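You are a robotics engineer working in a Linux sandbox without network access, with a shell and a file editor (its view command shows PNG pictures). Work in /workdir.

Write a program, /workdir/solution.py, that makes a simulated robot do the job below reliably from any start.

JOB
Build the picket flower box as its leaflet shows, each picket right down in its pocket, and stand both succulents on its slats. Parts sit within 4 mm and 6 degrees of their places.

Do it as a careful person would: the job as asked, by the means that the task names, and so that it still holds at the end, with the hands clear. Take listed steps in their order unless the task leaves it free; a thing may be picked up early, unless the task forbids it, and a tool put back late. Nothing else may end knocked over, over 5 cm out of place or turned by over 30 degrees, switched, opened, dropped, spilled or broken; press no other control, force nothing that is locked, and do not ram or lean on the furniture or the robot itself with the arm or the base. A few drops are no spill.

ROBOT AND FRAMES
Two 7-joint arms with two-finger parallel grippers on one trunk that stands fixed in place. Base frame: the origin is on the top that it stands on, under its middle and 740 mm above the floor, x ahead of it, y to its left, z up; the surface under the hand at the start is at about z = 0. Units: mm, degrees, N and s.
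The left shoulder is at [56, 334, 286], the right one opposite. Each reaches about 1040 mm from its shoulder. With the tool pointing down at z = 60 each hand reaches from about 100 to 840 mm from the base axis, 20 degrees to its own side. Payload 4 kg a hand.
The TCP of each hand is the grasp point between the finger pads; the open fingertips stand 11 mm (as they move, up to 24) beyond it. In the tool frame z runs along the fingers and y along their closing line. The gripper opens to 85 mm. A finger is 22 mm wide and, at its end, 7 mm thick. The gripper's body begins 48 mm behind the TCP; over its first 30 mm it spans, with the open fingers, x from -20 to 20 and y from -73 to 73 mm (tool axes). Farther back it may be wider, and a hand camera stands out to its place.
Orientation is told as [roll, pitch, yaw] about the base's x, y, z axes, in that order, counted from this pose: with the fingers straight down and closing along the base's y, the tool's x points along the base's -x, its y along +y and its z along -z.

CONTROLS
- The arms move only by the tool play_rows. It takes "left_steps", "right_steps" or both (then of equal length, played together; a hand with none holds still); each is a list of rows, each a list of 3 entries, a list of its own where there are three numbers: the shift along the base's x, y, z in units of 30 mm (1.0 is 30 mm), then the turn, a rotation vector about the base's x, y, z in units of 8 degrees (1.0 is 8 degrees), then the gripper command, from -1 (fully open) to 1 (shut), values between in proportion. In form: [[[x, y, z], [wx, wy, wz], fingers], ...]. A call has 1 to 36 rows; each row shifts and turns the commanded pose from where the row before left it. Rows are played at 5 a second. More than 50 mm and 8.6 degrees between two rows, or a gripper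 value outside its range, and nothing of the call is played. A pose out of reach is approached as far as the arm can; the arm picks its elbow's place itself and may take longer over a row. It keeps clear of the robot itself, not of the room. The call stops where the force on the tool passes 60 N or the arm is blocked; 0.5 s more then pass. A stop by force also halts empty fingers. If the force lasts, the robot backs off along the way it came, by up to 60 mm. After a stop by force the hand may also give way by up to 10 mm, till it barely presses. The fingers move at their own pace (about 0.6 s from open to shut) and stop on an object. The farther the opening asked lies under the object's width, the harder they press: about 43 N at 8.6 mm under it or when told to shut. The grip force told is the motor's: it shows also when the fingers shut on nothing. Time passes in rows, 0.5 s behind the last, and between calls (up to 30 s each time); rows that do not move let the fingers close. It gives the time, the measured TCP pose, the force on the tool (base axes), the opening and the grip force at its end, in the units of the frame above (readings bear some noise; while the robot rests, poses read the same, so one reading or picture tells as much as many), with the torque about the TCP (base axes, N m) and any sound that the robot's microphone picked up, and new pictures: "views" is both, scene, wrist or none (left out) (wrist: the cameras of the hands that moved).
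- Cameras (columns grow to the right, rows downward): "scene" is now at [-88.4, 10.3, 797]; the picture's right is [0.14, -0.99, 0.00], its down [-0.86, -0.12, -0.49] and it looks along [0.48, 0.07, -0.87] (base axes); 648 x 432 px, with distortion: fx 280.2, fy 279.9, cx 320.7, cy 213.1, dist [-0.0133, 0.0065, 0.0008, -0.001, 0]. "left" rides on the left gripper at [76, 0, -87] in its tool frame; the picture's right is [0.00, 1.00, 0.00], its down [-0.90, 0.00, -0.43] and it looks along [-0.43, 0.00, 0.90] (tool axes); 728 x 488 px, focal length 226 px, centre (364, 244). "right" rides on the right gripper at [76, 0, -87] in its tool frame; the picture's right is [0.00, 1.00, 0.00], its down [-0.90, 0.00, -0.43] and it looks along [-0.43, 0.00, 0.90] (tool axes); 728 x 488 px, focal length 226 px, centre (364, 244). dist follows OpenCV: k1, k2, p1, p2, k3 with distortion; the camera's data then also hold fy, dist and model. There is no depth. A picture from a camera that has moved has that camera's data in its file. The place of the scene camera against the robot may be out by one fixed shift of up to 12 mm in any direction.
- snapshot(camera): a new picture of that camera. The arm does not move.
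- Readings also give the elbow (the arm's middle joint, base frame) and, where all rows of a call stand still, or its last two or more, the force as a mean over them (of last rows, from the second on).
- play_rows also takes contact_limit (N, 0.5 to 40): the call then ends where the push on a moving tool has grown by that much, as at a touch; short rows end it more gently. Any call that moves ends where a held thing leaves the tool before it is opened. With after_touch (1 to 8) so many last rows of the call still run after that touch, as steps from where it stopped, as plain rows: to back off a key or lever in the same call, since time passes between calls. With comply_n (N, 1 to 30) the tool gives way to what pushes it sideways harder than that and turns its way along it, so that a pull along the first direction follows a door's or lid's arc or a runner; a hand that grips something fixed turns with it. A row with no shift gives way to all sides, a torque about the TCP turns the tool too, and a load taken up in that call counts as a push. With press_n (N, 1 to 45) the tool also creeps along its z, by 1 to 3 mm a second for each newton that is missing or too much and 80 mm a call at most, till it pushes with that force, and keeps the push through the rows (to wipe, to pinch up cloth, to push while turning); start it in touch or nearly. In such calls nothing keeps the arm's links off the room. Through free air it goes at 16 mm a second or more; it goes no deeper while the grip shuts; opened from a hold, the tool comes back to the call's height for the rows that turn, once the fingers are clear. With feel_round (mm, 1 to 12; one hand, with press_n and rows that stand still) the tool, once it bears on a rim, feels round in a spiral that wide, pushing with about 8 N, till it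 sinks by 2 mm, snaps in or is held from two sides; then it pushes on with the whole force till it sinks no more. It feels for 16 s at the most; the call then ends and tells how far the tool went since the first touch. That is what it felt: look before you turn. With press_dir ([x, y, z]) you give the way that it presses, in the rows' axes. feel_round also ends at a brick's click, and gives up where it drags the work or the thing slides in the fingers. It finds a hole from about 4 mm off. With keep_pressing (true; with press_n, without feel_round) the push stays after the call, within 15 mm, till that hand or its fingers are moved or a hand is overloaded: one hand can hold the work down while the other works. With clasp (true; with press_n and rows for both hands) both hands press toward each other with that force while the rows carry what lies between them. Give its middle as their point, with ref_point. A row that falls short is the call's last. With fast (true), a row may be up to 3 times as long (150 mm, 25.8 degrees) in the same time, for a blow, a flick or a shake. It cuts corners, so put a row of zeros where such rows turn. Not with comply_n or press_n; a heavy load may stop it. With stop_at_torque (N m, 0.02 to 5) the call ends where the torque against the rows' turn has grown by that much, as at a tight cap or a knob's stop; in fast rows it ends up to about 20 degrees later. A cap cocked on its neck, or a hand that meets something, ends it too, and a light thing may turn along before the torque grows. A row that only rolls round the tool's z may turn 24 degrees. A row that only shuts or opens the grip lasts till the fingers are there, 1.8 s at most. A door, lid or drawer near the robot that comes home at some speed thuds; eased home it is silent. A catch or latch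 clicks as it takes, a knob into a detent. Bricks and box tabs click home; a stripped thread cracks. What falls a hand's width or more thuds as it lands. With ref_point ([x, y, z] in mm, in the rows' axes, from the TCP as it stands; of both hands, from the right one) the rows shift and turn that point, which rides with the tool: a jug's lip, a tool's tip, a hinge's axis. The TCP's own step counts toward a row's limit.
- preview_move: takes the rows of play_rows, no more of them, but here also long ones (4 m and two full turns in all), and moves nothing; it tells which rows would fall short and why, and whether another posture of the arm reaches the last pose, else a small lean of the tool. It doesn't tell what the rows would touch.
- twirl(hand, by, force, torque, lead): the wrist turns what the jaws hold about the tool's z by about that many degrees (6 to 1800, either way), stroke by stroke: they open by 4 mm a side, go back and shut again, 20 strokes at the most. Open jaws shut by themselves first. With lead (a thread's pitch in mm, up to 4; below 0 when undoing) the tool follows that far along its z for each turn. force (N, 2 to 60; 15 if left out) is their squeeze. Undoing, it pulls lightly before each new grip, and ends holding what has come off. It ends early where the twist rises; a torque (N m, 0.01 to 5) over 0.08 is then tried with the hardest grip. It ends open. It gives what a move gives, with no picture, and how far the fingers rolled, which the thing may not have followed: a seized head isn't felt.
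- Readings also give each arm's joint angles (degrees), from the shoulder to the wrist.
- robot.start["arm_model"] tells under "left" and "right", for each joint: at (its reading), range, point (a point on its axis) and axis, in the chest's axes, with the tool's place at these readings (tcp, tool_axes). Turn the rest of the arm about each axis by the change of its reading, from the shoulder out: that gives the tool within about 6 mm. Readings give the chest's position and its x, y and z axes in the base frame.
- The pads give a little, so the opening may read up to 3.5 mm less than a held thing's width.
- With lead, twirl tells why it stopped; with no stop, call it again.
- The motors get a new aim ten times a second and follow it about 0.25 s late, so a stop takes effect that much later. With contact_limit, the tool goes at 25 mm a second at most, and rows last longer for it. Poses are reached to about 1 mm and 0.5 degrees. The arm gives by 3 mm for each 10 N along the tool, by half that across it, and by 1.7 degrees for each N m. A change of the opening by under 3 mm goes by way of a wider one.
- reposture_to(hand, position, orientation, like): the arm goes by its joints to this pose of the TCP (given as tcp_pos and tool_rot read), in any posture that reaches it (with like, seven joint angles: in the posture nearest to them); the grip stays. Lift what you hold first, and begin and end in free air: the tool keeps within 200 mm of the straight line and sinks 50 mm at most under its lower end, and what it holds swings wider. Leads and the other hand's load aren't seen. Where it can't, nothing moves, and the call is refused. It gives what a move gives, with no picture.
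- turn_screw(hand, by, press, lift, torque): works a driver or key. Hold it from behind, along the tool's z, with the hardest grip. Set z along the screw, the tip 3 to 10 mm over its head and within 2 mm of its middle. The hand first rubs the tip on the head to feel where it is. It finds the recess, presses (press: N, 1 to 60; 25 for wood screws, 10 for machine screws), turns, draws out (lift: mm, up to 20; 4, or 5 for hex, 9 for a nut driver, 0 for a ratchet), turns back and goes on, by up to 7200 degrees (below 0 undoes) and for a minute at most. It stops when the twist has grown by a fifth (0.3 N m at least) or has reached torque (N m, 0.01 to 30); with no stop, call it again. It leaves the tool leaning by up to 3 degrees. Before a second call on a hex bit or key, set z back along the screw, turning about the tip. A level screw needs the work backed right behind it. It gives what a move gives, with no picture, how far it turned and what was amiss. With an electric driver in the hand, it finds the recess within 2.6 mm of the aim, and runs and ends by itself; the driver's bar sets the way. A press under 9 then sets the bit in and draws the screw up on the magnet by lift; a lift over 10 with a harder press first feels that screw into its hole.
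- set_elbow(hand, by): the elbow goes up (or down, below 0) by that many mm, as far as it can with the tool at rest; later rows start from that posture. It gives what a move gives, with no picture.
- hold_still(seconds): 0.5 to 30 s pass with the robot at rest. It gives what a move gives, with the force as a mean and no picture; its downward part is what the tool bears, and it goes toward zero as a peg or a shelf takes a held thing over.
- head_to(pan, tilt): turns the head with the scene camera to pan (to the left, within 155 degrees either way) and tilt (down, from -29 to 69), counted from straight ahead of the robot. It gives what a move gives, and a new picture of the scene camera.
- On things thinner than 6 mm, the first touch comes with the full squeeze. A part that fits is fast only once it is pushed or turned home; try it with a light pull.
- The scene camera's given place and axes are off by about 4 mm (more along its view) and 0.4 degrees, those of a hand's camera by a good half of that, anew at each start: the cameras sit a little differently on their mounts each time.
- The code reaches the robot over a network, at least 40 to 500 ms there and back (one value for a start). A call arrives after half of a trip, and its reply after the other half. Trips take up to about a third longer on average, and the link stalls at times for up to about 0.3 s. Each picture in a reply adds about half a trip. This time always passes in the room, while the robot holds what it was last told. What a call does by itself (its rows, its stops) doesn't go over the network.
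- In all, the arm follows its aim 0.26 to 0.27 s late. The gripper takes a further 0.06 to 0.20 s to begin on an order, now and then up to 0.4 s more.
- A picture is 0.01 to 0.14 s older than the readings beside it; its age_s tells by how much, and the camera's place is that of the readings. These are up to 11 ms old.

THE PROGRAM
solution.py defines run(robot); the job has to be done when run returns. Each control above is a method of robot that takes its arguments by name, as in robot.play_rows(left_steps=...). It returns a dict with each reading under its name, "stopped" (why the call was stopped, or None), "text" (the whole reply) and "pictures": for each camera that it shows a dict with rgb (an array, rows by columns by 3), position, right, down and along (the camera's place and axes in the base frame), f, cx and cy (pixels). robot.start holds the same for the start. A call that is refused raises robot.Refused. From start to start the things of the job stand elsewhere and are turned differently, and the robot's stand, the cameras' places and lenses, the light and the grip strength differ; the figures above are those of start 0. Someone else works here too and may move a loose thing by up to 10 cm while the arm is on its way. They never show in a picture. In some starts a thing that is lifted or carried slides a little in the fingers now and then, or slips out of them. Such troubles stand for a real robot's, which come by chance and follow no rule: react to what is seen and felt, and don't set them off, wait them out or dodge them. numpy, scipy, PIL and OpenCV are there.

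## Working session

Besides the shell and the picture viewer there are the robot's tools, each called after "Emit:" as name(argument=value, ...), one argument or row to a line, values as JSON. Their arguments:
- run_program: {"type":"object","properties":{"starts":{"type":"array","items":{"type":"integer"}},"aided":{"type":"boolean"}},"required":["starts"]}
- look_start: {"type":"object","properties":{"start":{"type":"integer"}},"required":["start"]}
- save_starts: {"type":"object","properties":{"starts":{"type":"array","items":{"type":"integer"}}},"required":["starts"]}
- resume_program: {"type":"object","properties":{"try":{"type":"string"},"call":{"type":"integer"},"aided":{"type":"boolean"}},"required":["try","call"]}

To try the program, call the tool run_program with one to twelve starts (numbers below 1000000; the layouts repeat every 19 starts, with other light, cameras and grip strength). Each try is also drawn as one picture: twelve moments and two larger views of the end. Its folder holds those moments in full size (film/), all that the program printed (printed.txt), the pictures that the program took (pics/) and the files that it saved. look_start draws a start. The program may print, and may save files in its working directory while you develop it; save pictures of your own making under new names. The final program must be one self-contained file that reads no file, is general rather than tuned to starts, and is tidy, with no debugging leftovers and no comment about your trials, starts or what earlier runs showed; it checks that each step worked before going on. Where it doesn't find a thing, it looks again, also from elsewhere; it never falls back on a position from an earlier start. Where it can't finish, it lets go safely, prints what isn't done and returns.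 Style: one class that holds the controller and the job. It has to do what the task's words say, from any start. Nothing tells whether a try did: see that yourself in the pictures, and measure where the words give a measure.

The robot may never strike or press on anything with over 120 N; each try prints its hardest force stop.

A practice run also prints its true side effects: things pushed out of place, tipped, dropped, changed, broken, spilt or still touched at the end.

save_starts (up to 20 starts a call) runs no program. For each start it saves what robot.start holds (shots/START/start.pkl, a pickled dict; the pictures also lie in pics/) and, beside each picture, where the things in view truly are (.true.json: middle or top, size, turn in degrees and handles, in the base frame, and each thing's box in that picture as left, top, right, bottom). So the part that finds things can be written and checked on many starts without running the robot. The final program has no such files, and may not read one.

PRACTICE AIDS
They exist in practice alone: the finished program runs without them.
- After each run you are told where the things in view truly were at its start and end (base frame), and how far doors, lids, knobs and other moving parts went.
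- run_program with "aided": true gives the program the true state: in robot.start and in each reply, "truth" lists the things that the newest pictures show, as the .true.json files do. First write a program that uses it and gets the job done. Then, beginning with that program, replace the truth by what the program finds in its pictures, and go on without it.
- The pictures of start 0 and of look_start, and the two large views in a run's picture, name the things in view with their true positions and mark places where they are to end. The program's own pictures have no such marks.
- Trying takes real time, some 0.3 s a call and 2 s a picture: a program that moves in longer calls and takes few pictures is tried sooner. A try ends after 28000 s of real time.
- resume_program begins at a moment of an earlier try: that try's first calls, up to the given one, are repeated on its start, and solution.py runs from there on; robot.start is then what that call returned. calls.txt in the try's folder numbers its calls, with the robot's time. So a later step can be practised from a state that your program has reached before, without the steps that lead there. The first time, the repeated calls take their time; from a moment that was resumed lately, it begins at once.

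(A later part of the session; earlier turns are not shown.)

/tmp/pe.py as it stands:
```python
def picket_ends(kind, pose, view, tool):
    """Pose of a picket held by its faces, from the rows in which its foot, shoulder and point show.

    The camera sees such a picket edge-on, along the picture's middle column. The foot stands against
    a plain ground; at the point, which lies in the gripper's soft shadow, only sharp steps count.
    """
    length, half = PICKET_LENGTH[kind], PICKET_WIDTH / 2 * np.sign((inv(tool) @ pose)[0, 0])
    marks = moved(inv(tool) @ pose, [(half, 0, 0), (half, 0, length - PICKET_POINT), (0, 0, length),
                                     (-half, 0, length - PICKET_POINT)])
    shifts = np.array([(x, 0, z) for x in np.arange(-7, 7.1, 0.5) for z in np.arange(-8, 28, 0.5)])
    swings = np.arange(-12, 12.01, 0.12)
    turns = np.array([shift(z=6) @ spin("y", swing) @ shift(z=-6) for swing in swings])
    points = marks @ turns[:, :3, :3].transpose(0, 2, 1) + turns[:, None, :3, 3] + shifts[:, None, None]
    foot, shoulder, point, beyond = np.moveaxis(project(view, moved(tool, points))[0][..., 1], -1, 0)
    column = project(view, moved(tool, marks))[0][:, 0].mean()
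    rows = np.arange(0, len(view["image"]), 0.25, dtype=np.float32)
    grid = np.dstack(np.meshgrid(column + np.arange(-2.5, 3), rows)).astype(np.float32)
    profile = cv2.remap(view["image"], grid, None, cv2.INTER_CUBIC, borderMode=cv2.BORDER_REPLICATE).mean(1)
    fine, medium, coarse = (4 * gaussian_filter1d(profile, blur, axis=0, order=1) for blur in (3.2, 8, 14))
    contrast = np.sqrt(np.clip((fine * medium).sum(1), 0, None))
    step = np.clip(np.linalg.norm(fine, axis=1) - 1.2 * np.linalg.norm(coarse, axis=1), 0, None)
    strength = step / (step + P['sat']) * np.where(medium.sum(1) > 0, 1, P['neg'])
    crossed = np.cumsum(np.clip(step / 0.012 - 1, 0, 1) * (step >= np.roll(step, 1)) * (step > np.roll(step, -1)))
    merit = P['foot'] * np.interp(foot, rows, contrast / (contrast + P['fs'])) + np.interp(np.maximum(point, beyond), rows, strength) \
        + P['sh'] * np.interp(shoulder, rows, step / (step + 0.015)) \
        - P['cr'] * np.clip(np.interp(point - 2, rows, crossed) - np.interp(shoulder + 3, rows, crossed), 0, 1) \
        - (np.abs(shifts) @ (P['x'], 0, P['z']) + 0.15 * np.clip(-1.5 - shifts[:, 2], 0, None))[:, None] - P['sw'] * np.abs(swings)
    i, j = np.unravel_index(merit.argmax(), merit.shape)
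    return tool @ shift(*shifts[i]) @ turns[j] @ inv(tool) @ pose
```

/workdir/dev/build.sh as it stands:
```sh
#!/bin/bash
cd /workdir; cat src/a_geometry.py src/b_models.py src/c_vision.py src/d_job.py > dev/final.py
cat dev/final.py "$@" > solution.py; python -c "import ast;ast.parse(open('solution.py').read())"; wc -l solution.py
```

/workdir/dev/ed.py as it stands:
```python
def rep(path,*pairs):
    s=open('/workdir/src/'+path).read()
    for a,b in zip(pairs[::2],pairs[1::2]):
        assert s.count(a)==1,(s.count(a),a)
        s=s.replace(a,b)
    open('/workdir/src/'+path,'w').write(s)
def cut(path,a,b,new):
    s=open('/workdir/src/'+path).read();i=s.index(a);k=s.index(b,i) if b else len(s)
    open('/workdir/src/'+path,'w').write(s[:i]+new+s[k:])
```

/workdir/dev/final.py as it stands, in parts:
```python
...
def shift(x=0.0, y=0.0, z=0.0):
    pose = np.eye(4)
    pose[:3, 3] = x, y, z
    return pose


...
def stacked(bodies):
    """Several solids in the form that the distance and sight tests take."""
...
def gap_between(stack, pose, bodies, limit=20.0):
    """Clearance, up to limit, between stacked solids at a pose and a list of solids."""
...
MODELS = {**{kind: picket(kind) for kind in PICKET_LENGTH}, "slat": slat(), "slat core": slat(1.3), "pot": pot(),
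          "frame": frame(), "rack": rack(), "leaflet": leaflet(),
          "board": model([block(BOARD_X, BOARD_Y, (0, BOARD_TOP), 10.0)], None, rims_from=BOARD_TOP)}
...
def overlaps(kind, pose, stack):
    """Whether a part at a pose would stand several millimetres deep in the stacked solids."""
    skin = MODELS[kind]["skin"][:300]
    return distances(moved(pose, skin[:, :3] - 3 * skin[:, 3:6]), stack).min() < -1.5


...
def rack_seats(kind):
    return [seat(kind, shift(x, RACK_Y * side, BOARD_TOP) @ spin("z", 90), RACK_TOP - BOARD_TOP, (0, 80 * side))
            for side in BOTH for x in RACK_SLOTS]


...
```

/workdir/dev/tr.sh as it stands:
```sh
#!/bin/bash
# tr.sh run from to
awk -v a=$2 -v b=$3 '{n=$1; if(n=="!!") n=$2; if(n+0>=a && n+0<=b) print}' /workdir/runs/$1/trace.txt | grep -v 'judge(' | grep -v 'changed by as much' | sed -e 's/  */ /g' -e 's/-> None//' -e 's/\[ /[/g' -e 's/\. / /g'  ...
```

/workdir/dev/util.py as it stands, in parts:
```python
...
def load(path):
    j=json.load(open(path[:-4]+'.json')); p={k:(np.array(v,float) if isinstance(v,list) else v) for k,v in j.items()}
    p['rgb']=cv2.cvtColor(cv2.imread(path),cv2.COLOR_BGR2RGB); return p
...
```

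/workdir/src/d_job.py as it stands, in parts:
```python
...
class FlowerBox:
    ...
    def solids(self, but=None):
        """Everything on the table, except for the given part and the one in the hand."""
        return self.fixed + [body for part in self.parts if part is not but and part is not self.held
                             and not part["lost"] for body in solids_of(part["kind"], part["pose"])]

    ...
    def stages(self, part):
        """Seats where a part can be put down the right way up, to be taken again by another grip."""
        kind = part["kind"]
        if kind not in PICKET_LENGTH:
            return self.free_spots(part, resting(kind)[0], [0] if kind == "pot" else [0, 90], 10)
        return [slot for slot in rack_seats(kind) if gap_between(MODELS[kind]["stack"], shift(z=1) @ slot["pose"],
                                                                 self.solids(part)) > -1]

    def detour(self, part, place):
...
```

View /workdir/start0/pics/000_scene.png

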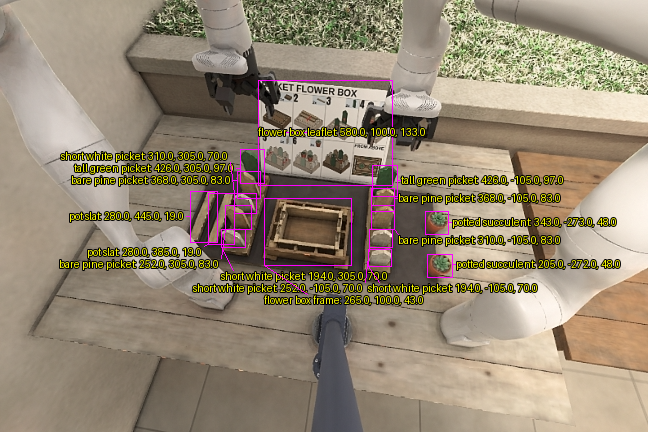

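```bash
cd /workdir; ls runs; for s in 12 16 18 7; do echo == $s; cat runs/009_start$s/printed.txt | cut -c1-220 | head -20; done; ls /tmp/*.py /tmp/*.pkl
```

```text
002_start8
003_start18
004_start1
005_start0
005_start1
005_start3
005_start5
006_start0
007_start0
007_start1
007_start2
007_start3
008_start0
008_start1
008_start2
008_start3
009_start12
009_start14
009_start16
009_start17
009_start18
009_start2
009_start5
009_start7
== 12
Stopped early: a succulent could not be put in its place
Not done: the succulent at x 0, y -40 of the frame
137 STOP stopped in row 17 (right hand): the held thing left the tool; the commanded pose is now th
137 travel RAISED the part slipped out of the fingers
 137 hunt(<green [ 10.8 110.4 190.6 0.1 0. -167.3] S LOST>) -> None <green [ 55.8 142.3 12. 0. 0. -14.9] L> cpu5
 315 pick(move(left <white [ -71.8 -205. 12. -0.1 0.2 90.2] S> cost 53 grip [ -0. -0. 94. -0. -180. -0.] open 30/30 to [ -29.3 -98
 318 hunt(<white [ -71.8 -205. 12. -0.1 0.2 90.2] S LOST>) -> None <white [ -71.3 -205.3 12. -0.5 0.1 90.1] S> cpu11
 327 pick(move(left <white [ -71.3 -205.3 12. -0.5 0.1 90.1] S> cost 57 grip [ -0. -0. 94. -0. -180. -0.] open 30/30 to [ -29.3 -9
 333 hunt(<white [ -71.3 -205.3 12. -0.5 0.1 90.1] S LOST>) -> None <white [ -71.5 -205.6 12. -0.7 0.5 89.9] S> cpu11
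 342 pick(move(left <white [ -71.5 -205.6 12. -0.7 0.5 89.9] S> cost 56 grip [ 0. 0. 94. 0. 180. 0.] open 30/30 to [ -29.3 -98.3 2
calls 509 clock 1336.1 probes 14
== 16
Stopped early: a succulent could not be put in its place
Not done: the succulent at x 0, y -40 of the frame
 344 pick(move(right <pot [ 63.6 -379.4 18.6 61.9 60.1 -75.7] L> cost 102 grip [ -26.3 -0. 45.6 -173.9 -0. -46.6] open 74/74 to [ 
 347 hunt(<pot [ 45.9 -384.1 18.6 49.3 67.2 -60.2] L LOST>) -> None <pot [ 61.9 -380.5 18.6 61.6 60.3 -75.3] L> cpu9
 353 pick(move(right <pot [ 61.9 -380.5 18.6 61.6 60.3 -75.3] L> cost 102 grip [ -26.3 -0. 45.6 -173.9 -0. -46.6] open 74/74 to [ 
 356 hunt(<pot [ 80.2 -384.9 18.6 75.8 49.9 -92.6] L LOST>) -> None <pot [ 61.7 -380.1 18.6 61.3 60.5 -74.9] L> cpu9
 362 pick(move(right <pot [ 61.7 -380.1 18.6 61.3 60.5 -74.9] L> cost 102 grip [ -26.3 -0. 45.6 -173.9 -0. -46.6] open 74/74 to [ 
 365 hunt(<pot [ 45.1 -385.5 18.6 48.6 67.5 -59.4] L LOST>) -> None <pot [ 61.7 -380.1 18.6 61.4 60.4 -75. ] L> cpu8
 371 pick(move(right <pot [ 61.7 -380.1 18.6 61.4 60.4 -75. ] L> cost 102 grip [ -26.3 -0. 45.6 -173.9 -0. -46.6] open 74/74 to [ 
 374 hunt(<pot [ 46.2 -383. 18.6 48.7 67.5 -59.5] L LOST>) -> None <pot [ 62.2 -380.3 18.6 61.8 60.2 -75.5] L> cpu9
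calls 529 clock 1322.7 probes 20
== 18
Stopped early: a white picket could not be put in its place
Not done: the white picket at x -29, y -98 of the frame
Not done: the white picket at x 29, y -98 of the frame
Not done: the succulent at x 0, y 40 of the frame
Not done: the succulent at x 0, y -40 of the frame
 320 put(right, seat(white [-29.3 -98.3 22. ]), [-29.3 -98.3 22. -0. -0. 0. ]) -> False cpu4
 496 put(right, seat(white [ -13. -205. 12.]), [ -13. -205. 12. -0. -0. -90.]) -> False cpu3
 670 hunt(<white [ 44.4 -207.2 4.2 -0.3 0.3 90. ] S LOST>) -> None <white [ -12.8 -204.4 12. -1.9 1.6 90.1] S> cpu12
 685 put(right, seat(white [-29.3 -98.3 22. ]), [ -29.3 -98.3 22. -0. -0. -180. ]) -> False cpu4
 850 put(right, seat(white [ -13. -205. 12.]), [ -13. -205. 12. 0. 0. 90.]) -> False cpu4
 980 put(right, seat(white [ -13. -205. 12.]), [ -13. -205. 12. -0. -0. -90.]) -> False cpu4
 1125 put(right, seat(white [ 45. -205. 12.]), [ 45. -205. 12. 0. 0. 90.]) -> False cpu3
 1333 hunt(<white [ 48.3 -196.4 14.5 1.4 0.6 -89.9] S LOST>) -> None <white [-147.4 -344.1 6. 2.3 126.2 126.2] L> cpu10
calls 1358 clock 3063.1 probes 112
== 7
 417 pick(move(right <pot [ 114.1 -381.3 18.6 59.3 61.7 -72.4] L> cost 133 grip [ -26.3 -0. 45.6 -173.9 -0. -46.6] open 74/65 to [
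 422 hunt(<pot [ 129.2 -384.9 18.6 72.8 52.3 -89. ] L LOST>) -> None <pot [ 113.7 -381. 18.6 59.3 61.8 -72.4] L> cpu8
 428 pick(move(right <pot [ 113.7 -381. 18.6 59.3 61.8 -72.4] L> cost 129 grip [ -26.3 -0. 45.6 -173.9 -0. -46.6] open 74/65 to [ 
 431 hunt(<pot [ 128.5 -384.3 18.6 72.2 52.8 -88.2] L LOST>) -> None <pot [ 114.2 -381.2 18.6 59.5 61.6 -72.7] L> cpu8
 437 pick(move(right <pot [ 114.2 -381.2 18.6 59.5 61.6 -72.7] L> cost 129 grip [ -26.3 -0. 45.6 -173.9 -0. -46.6] open 74/65 to [
 440 hunt(<pot [ 128. -383.7 18.6 71.6 53.2 -87.5] L LOST>) -> None <pot [ 113.8 -380.9 18.6 59.3 61.7 -72.5] L> cpu8
 446 pick(move(right <pot [ 113.8 -380.9 18.6 59.3 61.7 -72.5] L> cost 129 grip [ -26.3 0. 45.6 -173.9 -0. -46.6] open 74/65 to [ 
 449 hunt(<pot [ 128.7 -384.8 18.6 72.3 52.8 -88.3] L LOST>) -> None <pot [ 113.8 -381.2 18.6 59.4 61.7 -72.5] L> cpu8
calls 548 clock 1274.8 probes 16
/tmp/a.py
/tmp/e.py
/tmp/pe.py
/tmp/strips.pkl
/tmp/t.py
/tmp/t2.py
```

```bash
cd /workdir; cat > /tmp/e1.py <<'EOF'
exec(open('/workdir/dev/ed.py').read())
new=open('/tmp/pe.py').read()
for k,v in dict(sat=.02, neg=.6, foot=3, fs=.04, sh=.3, cr=.5, x=.08, z=.02, sw=.08).items(): new=new.replace("P['%s']"%k,str(v))
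cut('c_vision.py','def picket_ends',None,new)
rep('d_job.py','''        return [slot for slot in rack_seats(kind) if gap_between(MODELS[kind]["stack"], shift(z=1) @ slot["pose"],
                                                                 self.solids(part)) > -1]
''','''        others = stacked(self.solids(part))
        return [slot for slot in rack_seats(kind) if not overlaps(kind, slot["pose"], others)]
''')
EOF
python /tmp/e1.py; tail -15 src/c_vision.py; dev/tr.sh 009_start12 385 460 230 | head -60
```

```text
    column = project(view, moved(tool, marks))[0][:, 0].mean()
    rows = np.arange(0, len(view["image"]), 0.25, dtype=np.float32)
    grid = np.dstack(np.meshgrid(column + np.arange(-2.5, 3), rows)).astype(np.float32)
    profile = cv2.remap(view["image"], grid, None, cv2.INTER_CUBIC, borderMode=cv2.BORDER_REPLICATE).mean(1)
    fine, medium, coarse = (4 * gaussian_filter1d(profile, blur, axis=0, order=1) for blur in (3.2, 8, 14))
    contrast = np.sqrt(np.clip((fine * medium).sum(1), 0, None))
    step = np.clip(np.linalg.norm(fine, axis=1) - 1.2 * np.linalg.norm(coarse, axis=1), 0, None)
    strength = step / (step + 0.02) * np.where(medium.sum(1) > 0, 1, 0.6)
    crossed = np.cumsum(np.clip(step / 0.012 - 1, 0, 1) * (step >= np.roll(step, 1)) * (step > np.roll(step, -1)))
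    merit = 3 * np.interp(foot, rows, contrast / (contrast + 0.04)) + np.interp(np.maximum(point, beyond), rows, strength) \
        + 0.3 * np.interp(shoulder, rows, step / (step + 0.015)) \
        - 0.5 * np.clip(np.interp(point - 2, rows, crossed) - np.interp(shoulder + 3, rows, crossed), 0, 1) \
        - (np.abs(shifts) @ (0.08, 0, 0.02) + 0.15 * np.clip(-1.5 - shifts[:, 2], 0, None))[:, None] - 0.08 * np.abs(swings)
    i, j = np.unravel_index(merit.argmax(), merit.shape)
    return tool @ shift(*shifts[i]) @ turns[j] @ inv(tool) @ pose
 385 put(left, seat(white [-29.3 -98.3 22 ]), [-29.3 -98.3 22 0 0 -180 ]) -> True 
 385 travel(left, [-29 -138.3 280.2 180 0 0.3])  q[60 47 -24 43 18 92 -76]
 388 track_load(left, view58)  [-1 0.6 93.4 0 179.5 0 ]
 389 sink( 55.00, 5.00, 5) -> 54.20 off [0.2 -0.8] F [0.1, 0.3, 0.1] T [-0.01, 0.0, 0.0]
 391 sink( 47.00, 3.00, 4) -> 46.60 off [0.3 -1.4] F [0.0, -1.3, 0.2] T [0.0, -0.02, -0.02]
 397 sink( 36.00, 1.20, 5) -> 35.20 off [0 0.4] F [0.3, 0.5, -1.1] T [0.0, -0.01, 0.01]
 398 sink( 5, 5.00, 12) -> 5.40 off [0.5 0.4] F [-0.2, 0.1, 0.5] T [-0.01, 0.0, 0.03]
 399 sink( -9, 1.20, 4) -> 0.80 off [0.5 0.4] F [1.1, 1.0, 1.2] T [0.0, -0.02, 0.0]
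 400 release(left, 30.00)  
 402 inspect([<white [-29.3 -98.3 22 0 0 -180 ] S seated>], left)  
 402 travel(left, [-60 0 270 180 0 0], 85.00)  q[49 27 -26 81 12 75 -76]
 405 track_frame(view59)  [315.2 -101.6 0 0 0 -0.1]
 405 is_seated(<white [-29.3 -98.3 22 0 0 -180 ] S seated>, [view59]) -> True 
405 fill(seat(white [29.3 -98.3 22 ]))  
 405 pick(move(right <white [-13.6 -205.1 12 -0.2 0.5 89.8] S> cost 54 grip [0 0 94 -180 0 0] open 30/30 to [29.3 -98.3 22 0 0 0 ])) -> True gap 12.0
 405 travel(right, [-13.3 -204.4 169.9 127.3 126.9 -0.6], 30.00)  q[-17 5 -24 131 4 44 80]
 405 travel(left, [24.1 440 340 180 0.1 0 ], 85.00)  q[-9 -4 -7 104 0 80 3]
 410 confirm(<white [-13.6 -205.1 12 -0.2 0.5 89.8] S>, [view60]) -> True <white [-14.1 -204.8 12 -0.1 -0.2 90.1] S>
 410 spot(white, [view60], [[arr, [1.50, 1.50, 0, 1.50, 1.50, 0.70]]], <white [-13.6 -205.1 12 -0.2 0.5 89.8] S>) -> <white [-14.1 -204.8 12 -0.1 -0.2 90.1] S> 
 414 put(right, seat(white [29.3 -98.3 22 ]), [29.3 -98.3 22 0 0 0 ]) -> True 
 414 travel(right, [29.5 -138.3 280.6 180 0 0.6])  q[-9 2 -27 110 1 68 -18]
 417 track_load(right, view61)  [-0.5 -0.1 94.2 -180 0 -0.8]
 418 sink( 55.00, 5.00, 5) -> 56.60 off [-0.3 -1.3] F [-1.0, 0.5, -0.4] T [0.0, 0.0, -0.01]
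 420 sink( 47.00, 3.00, 4) -> 47.30 off [0.4 -1.6] F [-0.3, 0.0, -0.1] T [0.0, -0.02, 0.01]
 424 sink( 36.00, 1.20, 5) -> 35.90 off [-0.1 0.6] F [-0.6, 0.2, -0.5] T [0.03, 0.01, 0.0]
 425 sink( 5, 5.00, 12) -> 5.00 off [-0.4 0 ] F [0.3, 0.1, 0.0] T [0.0, -0.01, 0.0]
 426 sink( -9, 1.20, 4) -> 0.50 off [-0.4 0 ] F [0.4, -0.3, 0.7] T [0.02, -0.01, 0.01]
 427 release(right, 30.00)  
 429 inspect([<white [29.3 -98.3 22 0 0 0 ] S seated>], right)  
 429 travel(right, [-60 0 270 180 0 0], 85.00)  q[13 4 -39 111 3 66 -52]
 432 track_frame(view62)  [315.2 -101.5 0 0 0 0 ]
 432 is_seated(<white [29.3 -98.3 22 0 0 0 ] S seated>, [view62]) -> True 
432 fill(seat(pot [0 40 80]))  cpu3
 432 pick(move(right <pot [51.7 -278.5 12 0 0 0 ] R> cost 45 grip [0 0 52.6 -180 0 0 ] open 74/74 to [0 40 80 0 0 0])) -> True gap 56.4
 432 travel(right, [51.7 -278.5 117.1 180 0 0 ], 74.20)  q[-26 20 -21 126 12 36 -4]
 435 confirm(<pot [51.7 -278.5 12 0 0 0 ] R>, [view63]) -> True <pot [52 -277.3 12 0 0 0 ] R>
 435 spot(pot, [view63], [[arr, [4, 4, 0, 0, 0, 0]], [arr, [4, 4, 0, 0, 0, 0]], [arr, [4, 4, 0, 0, 0, 4]]], <pot [51.7 -278.5 12 0 0 0 ] R>) -> <pot [52 -277.3 12 0 0 0 ] R> 
 438 put(right, seat(pot [0 40 80]), [0 40 80 0 0 0]) -> True 
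 438 travel(right, [-0.1 40 156.8 180 0 0 ])  q[18 25 -38 112 20 50 -66]
 441 track_load(right, view64)  [0.1 -0.3 60.4 180 0 0 ]
 441 track_frame(view64)  [315.3 -101.3 0 0 0 0 ]
 442 sink( -9, 1.20, 4) -> 0.17 off [0.2 0 ] F [-0.6, 0.1, 0.1] T [-0.04, -0.01, 0.02]
 443 release(right, 74.20)  
 445 inspect([<pot [0 40 80 0 0 0] R seated>], right)  
 445 travel(right, [-60 0 270 180 0 0], 85.00)  q[9 4 -42 111 3 66 -53]
 448 track_frame(view65)  [315.2 -101.3 0 0 0 0 ]
 448 is_seated(<pot [0 40 80 0 0 0] R seated>, [view65]) -> True 
448 fill(seat(pot [0 -40 80])) RAISED a succulent could not be put in its place
 448 detour(<pot [-139.3 -292.3 18.6 112.1 3.8 -136.9] L>, seat(pot [0 -40 80])) -> move(right <pot [-139.3 -292.3 18.6 112.1 3.8 -136.9] L> cost 122 grip [45.6 0 -26.3 0 -60 0 ] open 74/74 to [-1 -345 30.6 -89.2 36.9 108.9]) cpu4
 448 pick(move(right <pot [-139.3 -292.3 18.6 112.1 3.8 -136.9] L> cost 122 grip [45.6 0 -26.3 0 -60 0 ] open 74/74 to [-1 -345 30.6 -89.2 36.9 108.9])) RAISED the arm fell short of its aim
 448 travel(right, [-190.7 -295.8 94.2 167 5.7 -63.1], 74.20) RAISED the arm fell short of its aim
 !! 450 play_rows ["right hand out of reach, approached as far as the arm can: row 24 (row 24: the arm would meet the robot's body; short by 21.0 mm and 0.0 degrees)"]
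 450 recover()  
 452 detour(<pot [-139.3 -292.3 18.6 112.1 3.8 -136.9] L>, seat(pot [0 -40 80])) -> move(right <pot [-139.3 -292.3 18.6 112.1 3.8 -136.9] L> cost 122 grip [45.6 0 -26.3 0 -60 0 ] open 74/74 to [-1 -345 30.6 -89.2 36.9 108.9]) cpu4
 452 pick(move(right <pot [-139.3 -292.3 18.6 112.1 3.8 -136.9] L> cost 122 grip [45.6 0 -26.3 0 -60 0 ] open 74/74 to [-1 -345 30.6 -89.2 36.9 108.9])) RAISED the arm fell short of its aim
 452 travel(right, [-190.7 -295.8 94.2 167 5.7 -63.1], 74.20) RAISED the arm fell short of its aim
 !! 454 play_rows ["right hand out of reach, approached as far as the arm can: row 7 (row 7: the arm would meet the robot's body; short by 18.0 mm and 0.0 degrees)"]
 454 recover()  
 454 detour(<pot [-139.3 -292.3 18.6 112.1 3.8 -136.9] L>, seat(pot [0 -40 80])) -> move(right <pot [-139.3 -292.3 18.6 112.1 3.8 -136.9] L> cost 122 grip [45.6 0 -26.3 0 -60 0 ] open 74/74 to [-1 -345 30.6 -89.2 36.9 108.9]) cpu4
 454 pick(move(right <pot [-139.3 -292.3 18.6 112.1 3.8 -136.9] L> cost 122 grip [45.6 0 -26.3 0 -60 0 ] open 74/74 to [-1 -345 30.6 -89.2 36.9 108.9])) RAISED the arm fell short of its aim
```

```bash
cd /workdir; python - <<'EOF'
import json,glob
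for s in range(19):
    fs=glob.glob(f'shots/{s}/pics/*scene.true.json')
    t=json.load(open(fs[0]))
    t=t if isinstance(t,list) else t.get('things',t)
    fr=[x for x in t if 'frame' in x['name']][0]
    print(s,fr['centre'][:2],fr['yaw'],[(x['name'][:5],[round(c) for c in x['centre']],round(x['yaw'])) for x in t if x['name'] in('potted succulent','pot slat')])
EOF
```

```text
0 [265.0, 100.0] -90.0 [('pot s', [280, 445, 19], 0), ('potte', [205, -272, 48], 17), ('pot s', [280, 385, 19], 0), ('potte', [343, -273, 48], 2)]
1 [265.0, -100.0] -90.0 [('pot s', [280, 245, 19], 0), ('potte', [179, -412, 48], -71), ('pot s', [280, 185, 19], 0), ('potte', [392, -430, 48], 34)]
2 [315.0, -100.0] -90.0 [('pot s', [330, 245, 19], 0), ('potte', [258, -467, 48], 148), ('pot s', [314, 166, 19], -178), ('potte', [451, -401, 48], 167)]Traceback (most recent call last):
  File "<stdin>", line 6, in <module>
IndexError: list index out of range
```

```bash
cd /workdir; python - <<'EOF'
import json,glob
for s in range(19):
    T={}
    for f in glob.glob(f'shots/{s}/pics/*.true.json'):
        t=json.load(open(f))
        t=t if isinstance(t,list) else t.get('things',t)
        for x in t: T[(x['name'],tuple(x['centre']))]=x
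    t=list(T.values())
    fr=[x for x in t if 'frame' in x['name']]
    print(s,fr and fr[0]['centre'][:2],[(x['name'][4:8],[round(c) for c in x['centre']],round(x['yaw'])) for x in t if x['name'] in('potted succulent','pot slat')], [ (x['name'][:10],x['centre']) for x in t if 'picket' in x['name'] and x['centre'][2]<60])
print([x for x in t if x['name']=='potted succulent'])
EOF
grep -n "" runs/009_start16/trace.txt | grep -v judge | awk -F: '{print $2,$3,$4}' | grep -E "pot|!!" | tail -42 | sed -e 's/  */ /g' | cut -c1-230 | head -24
```

```text
0 [265.0, 100.0] [('slat', [280, 445, 19], 0), ('ed s', [205, -272, 48], 17), ('slat', [280, 385, 19], 0), ('ed s', [343, -273, 48], 2)] []
1 [265.0, -100.0] [('slat', [280, 245, 19], 0), ('ed s', [179, -412, 48], -71), ('slat', [280, 185, 19], 0), ('ed s', [392, -430, 48], 34)] []
2 [315.0, -100.0] [('slat', [330, 245, 19], 0), ('ed s', [258, -467, 48], 148), ('slat', [314, 166, 19], -178), ('ed s', [451, -401, 48], 167)] []
3 [] [('slat', [280, 345, 19], 0), ('ed s', [207, -341, 48], -111), ('slat', [280, 285, 19], 0), ('ed s', [381, -308, 48], -95)] [('picket boa', [310.0, 0.0, 19.0])]
4 [315.0, -50.0] [('slat', [330, 295, 19], 0), ('ed s', [221, -399, 48], -149), ('slat', [330, 235, 19], 0), ('ed s', [428, -415, 48], 80)] []
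5 [315.0, -50.0] [('slat', [330, 295, 19], 0), ('ed s', [258, -334, 48], -155), ('slat', [330, 235, 19], 0), ('ed s', [393, -324, 48], 178)] []
6 [265.0, 0.0] [('slat', [280, 345, 19], 0), ('ed s', [195, -346, 48], 91), ('slat', [280, 285, 19], 0), ('ed s', [392, -303, 48], -151)] []
7 [315.0, -50.0] [('slat', [330, 295, 19], 0), ('ed s', [241, -341, 48], -129), ('slat', [330, 235, 19], 0), ('ed s', [431, -468, 26], -162)] []
8 [265.0, 0.0] [('slat', [280, 345, 19], 0), ('ed s', [200, -297, 48], -55), ('slat', [280, 285, 19], 0), ('ed s', [384, -322, 48], 149)] []
9 [] [('slat', [330, 245, 19], 0), ('ed s', [270, -470, 48], -78), ('slat', [330, 185, 19], 0), ('ed s', [407, -426, 48], -29)] [('picket boa', [360.0, -100.0, 19.0])]
10 [315.0, 0.0] [('slat', [330, 345, 19], 0), ('ed s', [278, -366, 48], -79), ('slat', [330, 285, 19], 0), ('ed s', [413, -344, 48], 117)] []
11 [265.0, 50.0] [('slat', [280, 395, 19], 0), ('ed s', [178, -294, 48], -24), ('slat', [280, 335, 19], 0), ('ed s', [397, -319, 48], 172)] []
12 [] [('slat', [330, 245, 19], 0), ('ed s', [141, -395, 26], 87), ('slat', [330, 185, 19], 0), ('ed s', [367, -378, 48], -178)] [('picket boa', [360.0, -100.0, 19.0])]
13 [] [('slat', [280, 345, 19], 0), ('ed s', [204, -359, 48], 17), ('slat', [280, 285, 19], 0), ('ed s', [385, -348, 48], 5)] [('picket boa', [310.0, 0.0, 19.0])]
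14 [315.0, -50.0] [('slat', [330, 295, 19], 0), ('ed s', [162, -227, 27], -136), ('slat', [330, 235, 19], 0), ('ed s', [390, -365, 48], -10)] []
15 [265.0, -100.0] [('slat', [280, 245, 19], 0), ('ed s', [188, -406, 48], 99), ('slat', [280, 185, 19], 0), ('ed s', [367, -372, 48], 180)] []
16 [315.0, 50.0] [('slat', [330, 395, 19], 0), ('ed s', [150, -277, 26], 93), ('slat', [330, 335, 19], 0), ('ed s', [377, -367, 26], -4)] [('picket boa', [360.0, 50.0, 19.0])]
17 [315.0, 0.0] [('slat', [330, 345, 19], 0), ('ed s', [265, -280, 48], -101), ('slat', [340, 270, 19], 175), ('ed s', [427, -318, 48], 107)] []
18 [315.0, 0.0] [('slat', [330, 345, 19], 0), ('ed s', [146, -369, 26], -136), ('slat', [330, 285, 19], 0), ('ed s', [401, -286, 48], -25)] []
[{'name': 'potted succulent', 'centre': [146.0, -369.0, 26.0], 'size': [57.0, 57.0, 71.0], 'yaw': -136.0, 'tilt': 79, 'foot_top_z': [-13.0, 66.0]}, {'name': 'potted succulent', 'centre': [401.0, -286.0, 48.0], 'size': [57.0, 57.0, 71.0], 'yaw': -25.0, 'tilt': 0, 'foot_top_z': [12.0, 83.0], 'box': [70, 145, 140, 180]}]
 !! 499 play_rows ['stops so far 1'] 
 !! 500 play_rows ["right hand out of reach, approached as far as the arm can row 2 (row 2 the arm would meet the robot's body; short by 8.0 mm and 0.0 degrees)", 'stops so far
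 !! 501 play_rows ['stops so far 2'] 
 !! 502 play_rows ['stops so far 2'] 
 502 detour(<pot [-131.7 -329.3 18.6 -112.7 2.7 137.6] L>, seat(pot [ 0. -40. 80.])) -> move(right <pot [-131.7 -329.3 18.6 -112.7 2.7 137.6] L> cost 110 grip [ 45.6 0. -26.3 -0. -60. 0. ] open 74/74 to [ 9.3 -320. 30.6 -114. 0. 1
 502 pick(move(right <pot [-131.7 -329.3 18.6 -112.7 2.7 137.6] L> cost 110 grip [ 45.6 0. -26.3 -0. -60. 0. ] open 74/74 to [ 9.3 -320. 30.6 -114. 0. 139.3])) RAISED the arm was stopped stopped in row 5 (right hand) the arm was b
 !! 503 play_rows ['stops so far 2'] 
 !! 504 play_rows ["right hand out of reach, approached as far as the arm can row 5 (row 5 the arm would meet the robot's body; short by 7.0 mm and 0.0 degrees)", 'stops so far
 !! 505 play_rows ['stops so far 3'] 
 !! 506 play_rows ['stops so far 3'] 
 506 detour(<pot [-131.7 -329.3 18.6 -112.7 2.7 137.6] L>, seat(pot [ 0. -40. 80.])) -> move(right <pot [-131.7 -329.3 18.6 -112.7 2.7 137.6] L> cost 110 grip [ 45.6 0. -26.3 -0. -60. 0. ] open 74/74 to [ 9.3 -320. 30.6 -114. 0. 1
 506 pick(move(right <pot [-131.7 -329.3 18.6 -112.7 2.7 137.6] L> cost 110 grip [ 45.6 0. -26.3 -0. -60. 0. ] open 74/74 to [ 9.3 -320. 30.6 -114. 0. 139.3])) RAISED the arm fell short of its aim 
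 !! 507 play_rows ['stops so far 3'] 
 !! 508 play_rows ["right hand out of reach, approached as far as the arm can row 2 (row 2 the arm would meet the robot's body; short by 11.0 mm and 0.0 degrees)", 'stops so far
 !! 509 play_rows ['stops so far 3'] 
 !! 510 play_rows ["right hand out of reach, approached as far as the arm can row 5 (row 5 the arm would meet the robot's body; short by 4.0 mm and 0.0 degrees)", 'stops so far
 510 detour(<pot [-131.7 -329.3 18.6 -112.7 2.7 137.6] L>, seat(pot [ 0. -40. 80.])) -> move(right <pot [-131.7 -329.3 18.6 -112.7 2.7 137.6] L> cost 110 grip [ 45.6 0. -26.3 -0. -60. 0. ] open 74/74 to [ 9.3 -320. 30.6 -114. 0. 1
 510 pick(move(right <pot [-131.7 -329.3 18.6 -112.7 2.7 137.6] L> cost 110 grip [ 45.6 0. -26.3 -0. -60. 0. ] open 74/74 to [ 9.3 -320. 30.6 -114. 0. 139.3])) RAISED the arm fell short of its aim 
 !! 511 play_rows ['stops so far 3'] 
 !! 512 play_rows ["right hand out of reach, approached as far as the arm can row 1 (row 1 the arm would meet the robot's body; short by 22.0 mm and 0.0 degrees)", 'stops so far
 !! 513 play_rows ['stops so far 3'] 
 !! 514 play_rows ['stops so far 3'] 
 514 detour(<pot [-131.7 -329.3 18.6 -112.7 2.7 137.6] L>, seat(pot [ 0. -40. 80.])) -> move(right <pot [-131.7 -329.3 18.6 -112.7 2.7 137.6] L> cost 110 grip [ 45.6 0. -26.3 -0. -60. 0. ] open 74/74 to [ 9.3 -320. 30.6 -114. 0. 1
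 514 pick(move(right <pot [-131.7 -329.3 18.6 -112.7 2.7 137.6] L> cost 110 grip [ 45.6 0. -26.3 -0. -60. 0. ] open 74/74 to [ 9.3 -320. 30.6 -114. 0. 139.3])) RAISED the arm was stopped stopped in row 4 (right hand) the arm was b
```

```bash
cd /workdir; dev/tr.sh 009_start18 316 360 190 | head -50
```

```text
 316 confirm(<white [-70.7 203.9 12 -0.3 1 89.5] S>, [view42]) -> True <white [-72.2 204.7 12 0.3 -0.4 90.1] S>
 316 spot(white, [view42], [[arr, [1.50, 1.50, 0, 1.50, 1.50, 0.70]]], <white [-70.7 203.9 12 -0.3 1 89.5] S>) -> <white [-72.2 204.7 12 0.3 -0.4 90.1] S> 
 320 put(right, seat(white [-29.3 -98.3 22 ]), [-29.3 -98.3 22 0 0 0 ]) -> False cpu4
 320 travel(right, [-29.6 -138.3 280.7 180 0 0.5])  q[41 0 0 111 0 68 -41]
 323 track_load(right, view43)  [-7.7 0.3 98.2 -179.9 0 -5 ]
 324 sink( 55.00, 5.00, 5) -> 56.55 off [0.2 -0.9] F [0.1, 0.2, -1.1] T [-0.01, -0.03, -0.02]
 326 sink( 47.00, 3.00, 4) -> 46.75 off [-0.1 -1.3] F [-0.1, 0.4, -0.5] T [-0.01, 0.01, -0.01]
 328 sink( 36.00, 1.20, 5) -> 36.45 off [0 0.3] F [0.3, 0.6, -0.3] T [0.01, -0.02, -0.02]
 329 sink( 5, 5.00, 12) -> 36.05 off [0 0.6] F [0.4, -0.4, 1.1] T [-0.03, -0.01, -0.04]
 330 sink( -9, 1.20, 4) -> 36.15 off [-0.1 0.5] F [0.3, 0.5, -0.1] T [-0.01, 0.02, -0.02]
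 331 travel(right, [-27.1 -138 284.5 179.9 0 5 ])  q[44 -1 1 112 2 67 -43]
 334 track_load(right, view44)  [-7.6 0.4 98.6 -179.9 0 -4.9]
 334 track_frame(view44)  [317.3 0.1 0 0 0 0.1]
 335 sink( 55.00, 5.00, 5) -> 54.84 off [-0.3 -1.3] F [0.3, 0.1, -0.2] T [-0.01, 0.01, -0.01]
 336 sink( 47.00, 3.00, 4) -> 47.84 off [-0.1 -1 ] F [-0.1, 0.6, -0.9] T [0.02, 0.01, 0.01]
 339 sink( 36.00, 1.20, 5) -> 35.84 off [0.3 0.7] F [0.6, 1.0, 1.0] T [0.03, -0.01, -0.01]
 340 sink( 5, 5.00, 12) -> 35.84 off [0.2 0.8] F [0.2, -1.3, 0.7] T [-0.02, 0.0, 0.0]
 341 sink( -9, 1.20, 4) -> 35.84 off [0.1 0.7] F [0.0, -0.5, 1.0] T [0.01, 0.01, 0.01]
 342 travel(right, [-27.1 -137.9 284.9 179.9 0 4.9])  q[42 -1 0 112 2 67 -42]
 345 track_load(right, view45)  [-7.5 0.5 98.6 -179.9 0 -4.8]
 345 track_frame(view45)  [317.3 0.2 0 0 0 0.2]
 346 sink( 55.00, 5.00, 5) -> 55.23 off [-0.2 -1.6] F [-0.1, 0.2, 0.2] T [0.03, -0.02, -0.05]
 347 sink( 47.00, 3.00, 4) -> 47.13 off [0.2 -1.2] F [-0.1, -0.5, -0.3] T [-0.02, 0.0, 0.03]
 353 sink( 36.00, 1.20, 5) -> 36.33 off [0.1 0.3] F [0.6, -0.8, -0.1] T [0.0, -0.04, 0.01]
 354 sink( 5, 5.00, 12) -> 35.83 off [0 0.6] F [-0.2, -1.0, 1.9] T [-0.05, -0.02, 0.0]
 355 sink( -9, 1.20, 4) -> 35.83 off [-0.2 0.5] F [-1.1, 0.1, 0.4] T [-0.01, 0.02, 0.01]
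 356 travel(right, [-27.1 -137.8 284.9 179.9 0 4.8])  q[40 -1 -2 112 2 67 -43]
 359 track_load(right, view46)  [-7.5 0.6 98.6 -179.9 0 -4.8]
 359 track_frame(view46)  [317.3 0.1 0 0 0 0.2]
 360 sink( 55.00, 5.00, 5) -> 55.95 off [-0.5 -1.4] F [0.4, 0.7, -0.1] T [0.01, 0.03, 0.01]
```

```bash
cd /workdir; cat runs/00[89]*/trace.txt | grep -E "sink\(" | sed -e 's/  */ /g' -e 's/sink(\([a-z]*\), \[[^]]*\],/sink(/' | awk '$3=="5," || $3=="-9,"' | grep -v "1.20, 4) -> [-0-2]" | grep -v "12) -> [3-6]\." | cut -c1-130 | head -40
```

```text
 95 sink( -9, 1.20, 4) -> 3.55 off [ 0.2 -2.9] F [-0.2, 0.1, 0.5] T [-0.11, 0.0, -0.02]
 144 sink( -9, 1.20, 4) -> 3.29 off [-0.5 -2.4] F [0.5, 0.4, 1.7] T [-0.13, -0.03, -0.05]
 349 sink( -9, 1.20, 4) -> 5.85 off [-0.1 0.5] F [0.2, -0.9, 0.6] T [0.01, 0.0, 0.01]
 365 sink( -9, 1.20, 4) -> 6.05 off [ 0.2 -0.3] F [0.0, 0.0, 0.8] T [0.01, 0.03, 0.03]
 378 sink( -9, 1.20, 4) -> 6.05 off [0.4 0.3] F [-2.4, -1.0, -0.3] T [-0.1, 0.1, -0.05]
 391 sink( -9, 1.20, 4) -> 5.84 off [ 0.7 -0.1] F [-0.3, 0.7, 0.1] T [0.11, -0.01, 0.0]
 407 sink( -9, 1.20, 4) -> 5.65 off [-0.6 -0. ] F [-0.2, 0.2, 1.6] T [0.11, 0.01, 0.01]
 422 sink( -9, 1.20, 4) -> 5.66 off [1.3 0.4] F [-2.9, -0.3, 0.2] T [0.04, 0.16, -0.08]
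 435 sink( -9, 1.20, 4) -> 5.76 off [0.7 1.3] F [-0.3, -0.2, 1.0] T [-0.05, 0.02, 0.01]
 458 sink( -9, 1.20, 4) -> 6.15 off [0.2 0.3] F [-1.0, 0.5, 0.5] T [0.07, 0.08, -0.01]
 470 sink( -9, 1.20, 4) -> 5.95 off [ 0.3 -0.1] F [-2.1, -1.3, 1.0] T [0.02, 0.04, 0.02]
 487 sink( -9, 1.20, 4) -> 5.85 off [0.3 1. ] F [0.0, -0.8, 0.6] T [-0.04, 0.02, -0.05]
 503 sink( -9, 1.20, 4) -> 5.45 off [0.8 0.1] F [-2.7, 0.5, -0.4] T [0.03, 0.19, -0.02]
 518 sink( -9, 1.20, 4) -> 5.86 off [0.8 0.9] F [-1.9, 0.5, 1.4] T [0.04, 0.1, -0.03]
 530 sink( -9, 1.20, 4) -> 5.65 off [-0.9 -0.3] F [2.1, 0.9, 1.6] T [0.08, -0.12, -0.06]
 547 sink( -9, 1.20, 4) -> 5.02 off [ 0.3 -0.1] F [-0.6, -0.1, 0.7] T [-0.03, 0.02, 0.01]
 562 sink( -9, 1.20, 4) -> 4.56 off [-0.6 -0.2] F [0.5, 0.5, -0.4] T [0.1, 0.01, 0.0]
 162 sink( -9, 1.20, 4) -> 3.44 off [-0.2 -0.2] F [-0.2, 0.6, 0.6] T [0.0, 0.03, 0.0]
 310 sink( -9, 1.20, 4) -> 3.00 off [-0. -0.5] F [0.6, 0.5, 0.5] T [-0.03, -0.01, 0.01]
 329 sink( 5, 5.00, 12) -> 36.05 off [0. 0.6] F [0.4, -0.4, 1.1] T [-0.03, -0.01, -0.04]
 330 sink( -9, 1.20, 4) -> 36.15 off [-0.1 0.5] F [0.3, 0.5, -0.1] T [-0.01, 0.02, -0.02]
 340 sink( 5, 5.00, 12) -> 35.84 off [0.2 0.8] F [0.2, -1.3, 0.7] T [-0.02, 0.0, 0.0]
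 341 sink( -9, 1.20, 4) -> 35.84 off [0.1 0.7] F [0.0, -0.5, 1.0] T [0.01, 0.01, 0.01]
 354 sink( 5, 5.00, 12) -> 35.83 off [-0. 0.6] F [-0.2, -1.0, 1.9] T [-0.05, -0.02, 0.0]
 355 sink( -9, 1.20, 4) -> 35.83 off [-0.2 0.5] F [-1.1, 0.1, 0.4] T [-0.01, 0.02, 0.01]
 367 sink( 5, 5.00, 12) -> 35.85 off [-0.3 0.3] F [0.4, -1.4, 0.3] T [-0.05, -0.01, -0.01]
 368 sink( -9, 1.20, 4) -> 35.85 off [-0.4 0.2] F [-0.5, -1.2, 0.0] T [0.0, -0.01, 0.05]
 381 sink( 5, 5.00, 12) -> 35.13 off [-0.1 0.6] F [-0.3, -2.6, 0.8] T [-0.29, 0.01, -0.02]
 382 sink( -9, 1.20, 4) -> 35.13 off [-0.1 0.6] F [-0.6, -3.3, 1.1] T [-0.26, 0.0, -0.01]
 395 sink( 5, 5.00, 12) -> 35.13 off [0.1 0.9] F [-0.5, 0.3, 1.8] T [-0.04, 0.01, 0.01]
 396 sink( -9, 1.20, 4) -> 35.45 off [-0.1 0.4] F [-0.9, -0.9, 1.5] T [-0.03, -0.05, 0.02]
 409 sink( 5, 5.00, 12) -> 35.54 off [0.3 0.7] F [0.5, -2.1, 1.9] T [-0.12, -0.01, 0.03]
 410 sink( -9, 1.20, 4) -> 35.64 off [0.3 0.7] F [-0.4, -1.0, -0.1] T [-0.1, -0.02, 0.05]
 419 sink( 5, 5.00, 12) -> 35.66 off [-0.1 0.5] F [0.6, -1.4, 1.7] T [-0.05, 0.0, 0.04]
 420 sink( -9, 1.20, 4) -> 35.66 off [-0.2 0.4] F [-0.8, -0.9, -0.1] T [-0.02, 0.01, 0.03]
 431 sink( 5, 5.00, 12) -> 35.65 off [-0.4 0. ] F [-0.9, -0.5, 0.4] T [-0.11, -0.03, 0.0]
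 432 sink( -9, 1.20, 4) -> 35.75 off [-0.4 -0. ] F [-0.6, -1.2, 0.5] T [-0.05, 0.02, -0.02]
 446 sink( 5, 5.00, 12) -> 35.75 off [0.8 0.4] F [0.8, -3.2, 1.9] T [-0.3, -0.03, 0.06]
 447 sink( -9, 1.20, 4) -> 35.74 off [0.8 0.6] F [-0.7, -3.5, 1.3] T [-0.26, 0.01, 0.06]
 469 sink( 5, 5.00, 12) -> 35.95 off [0.8 0.7] F [0.7, -1.0, 0.6] T [-0.02, -0.01, -0.02]
```

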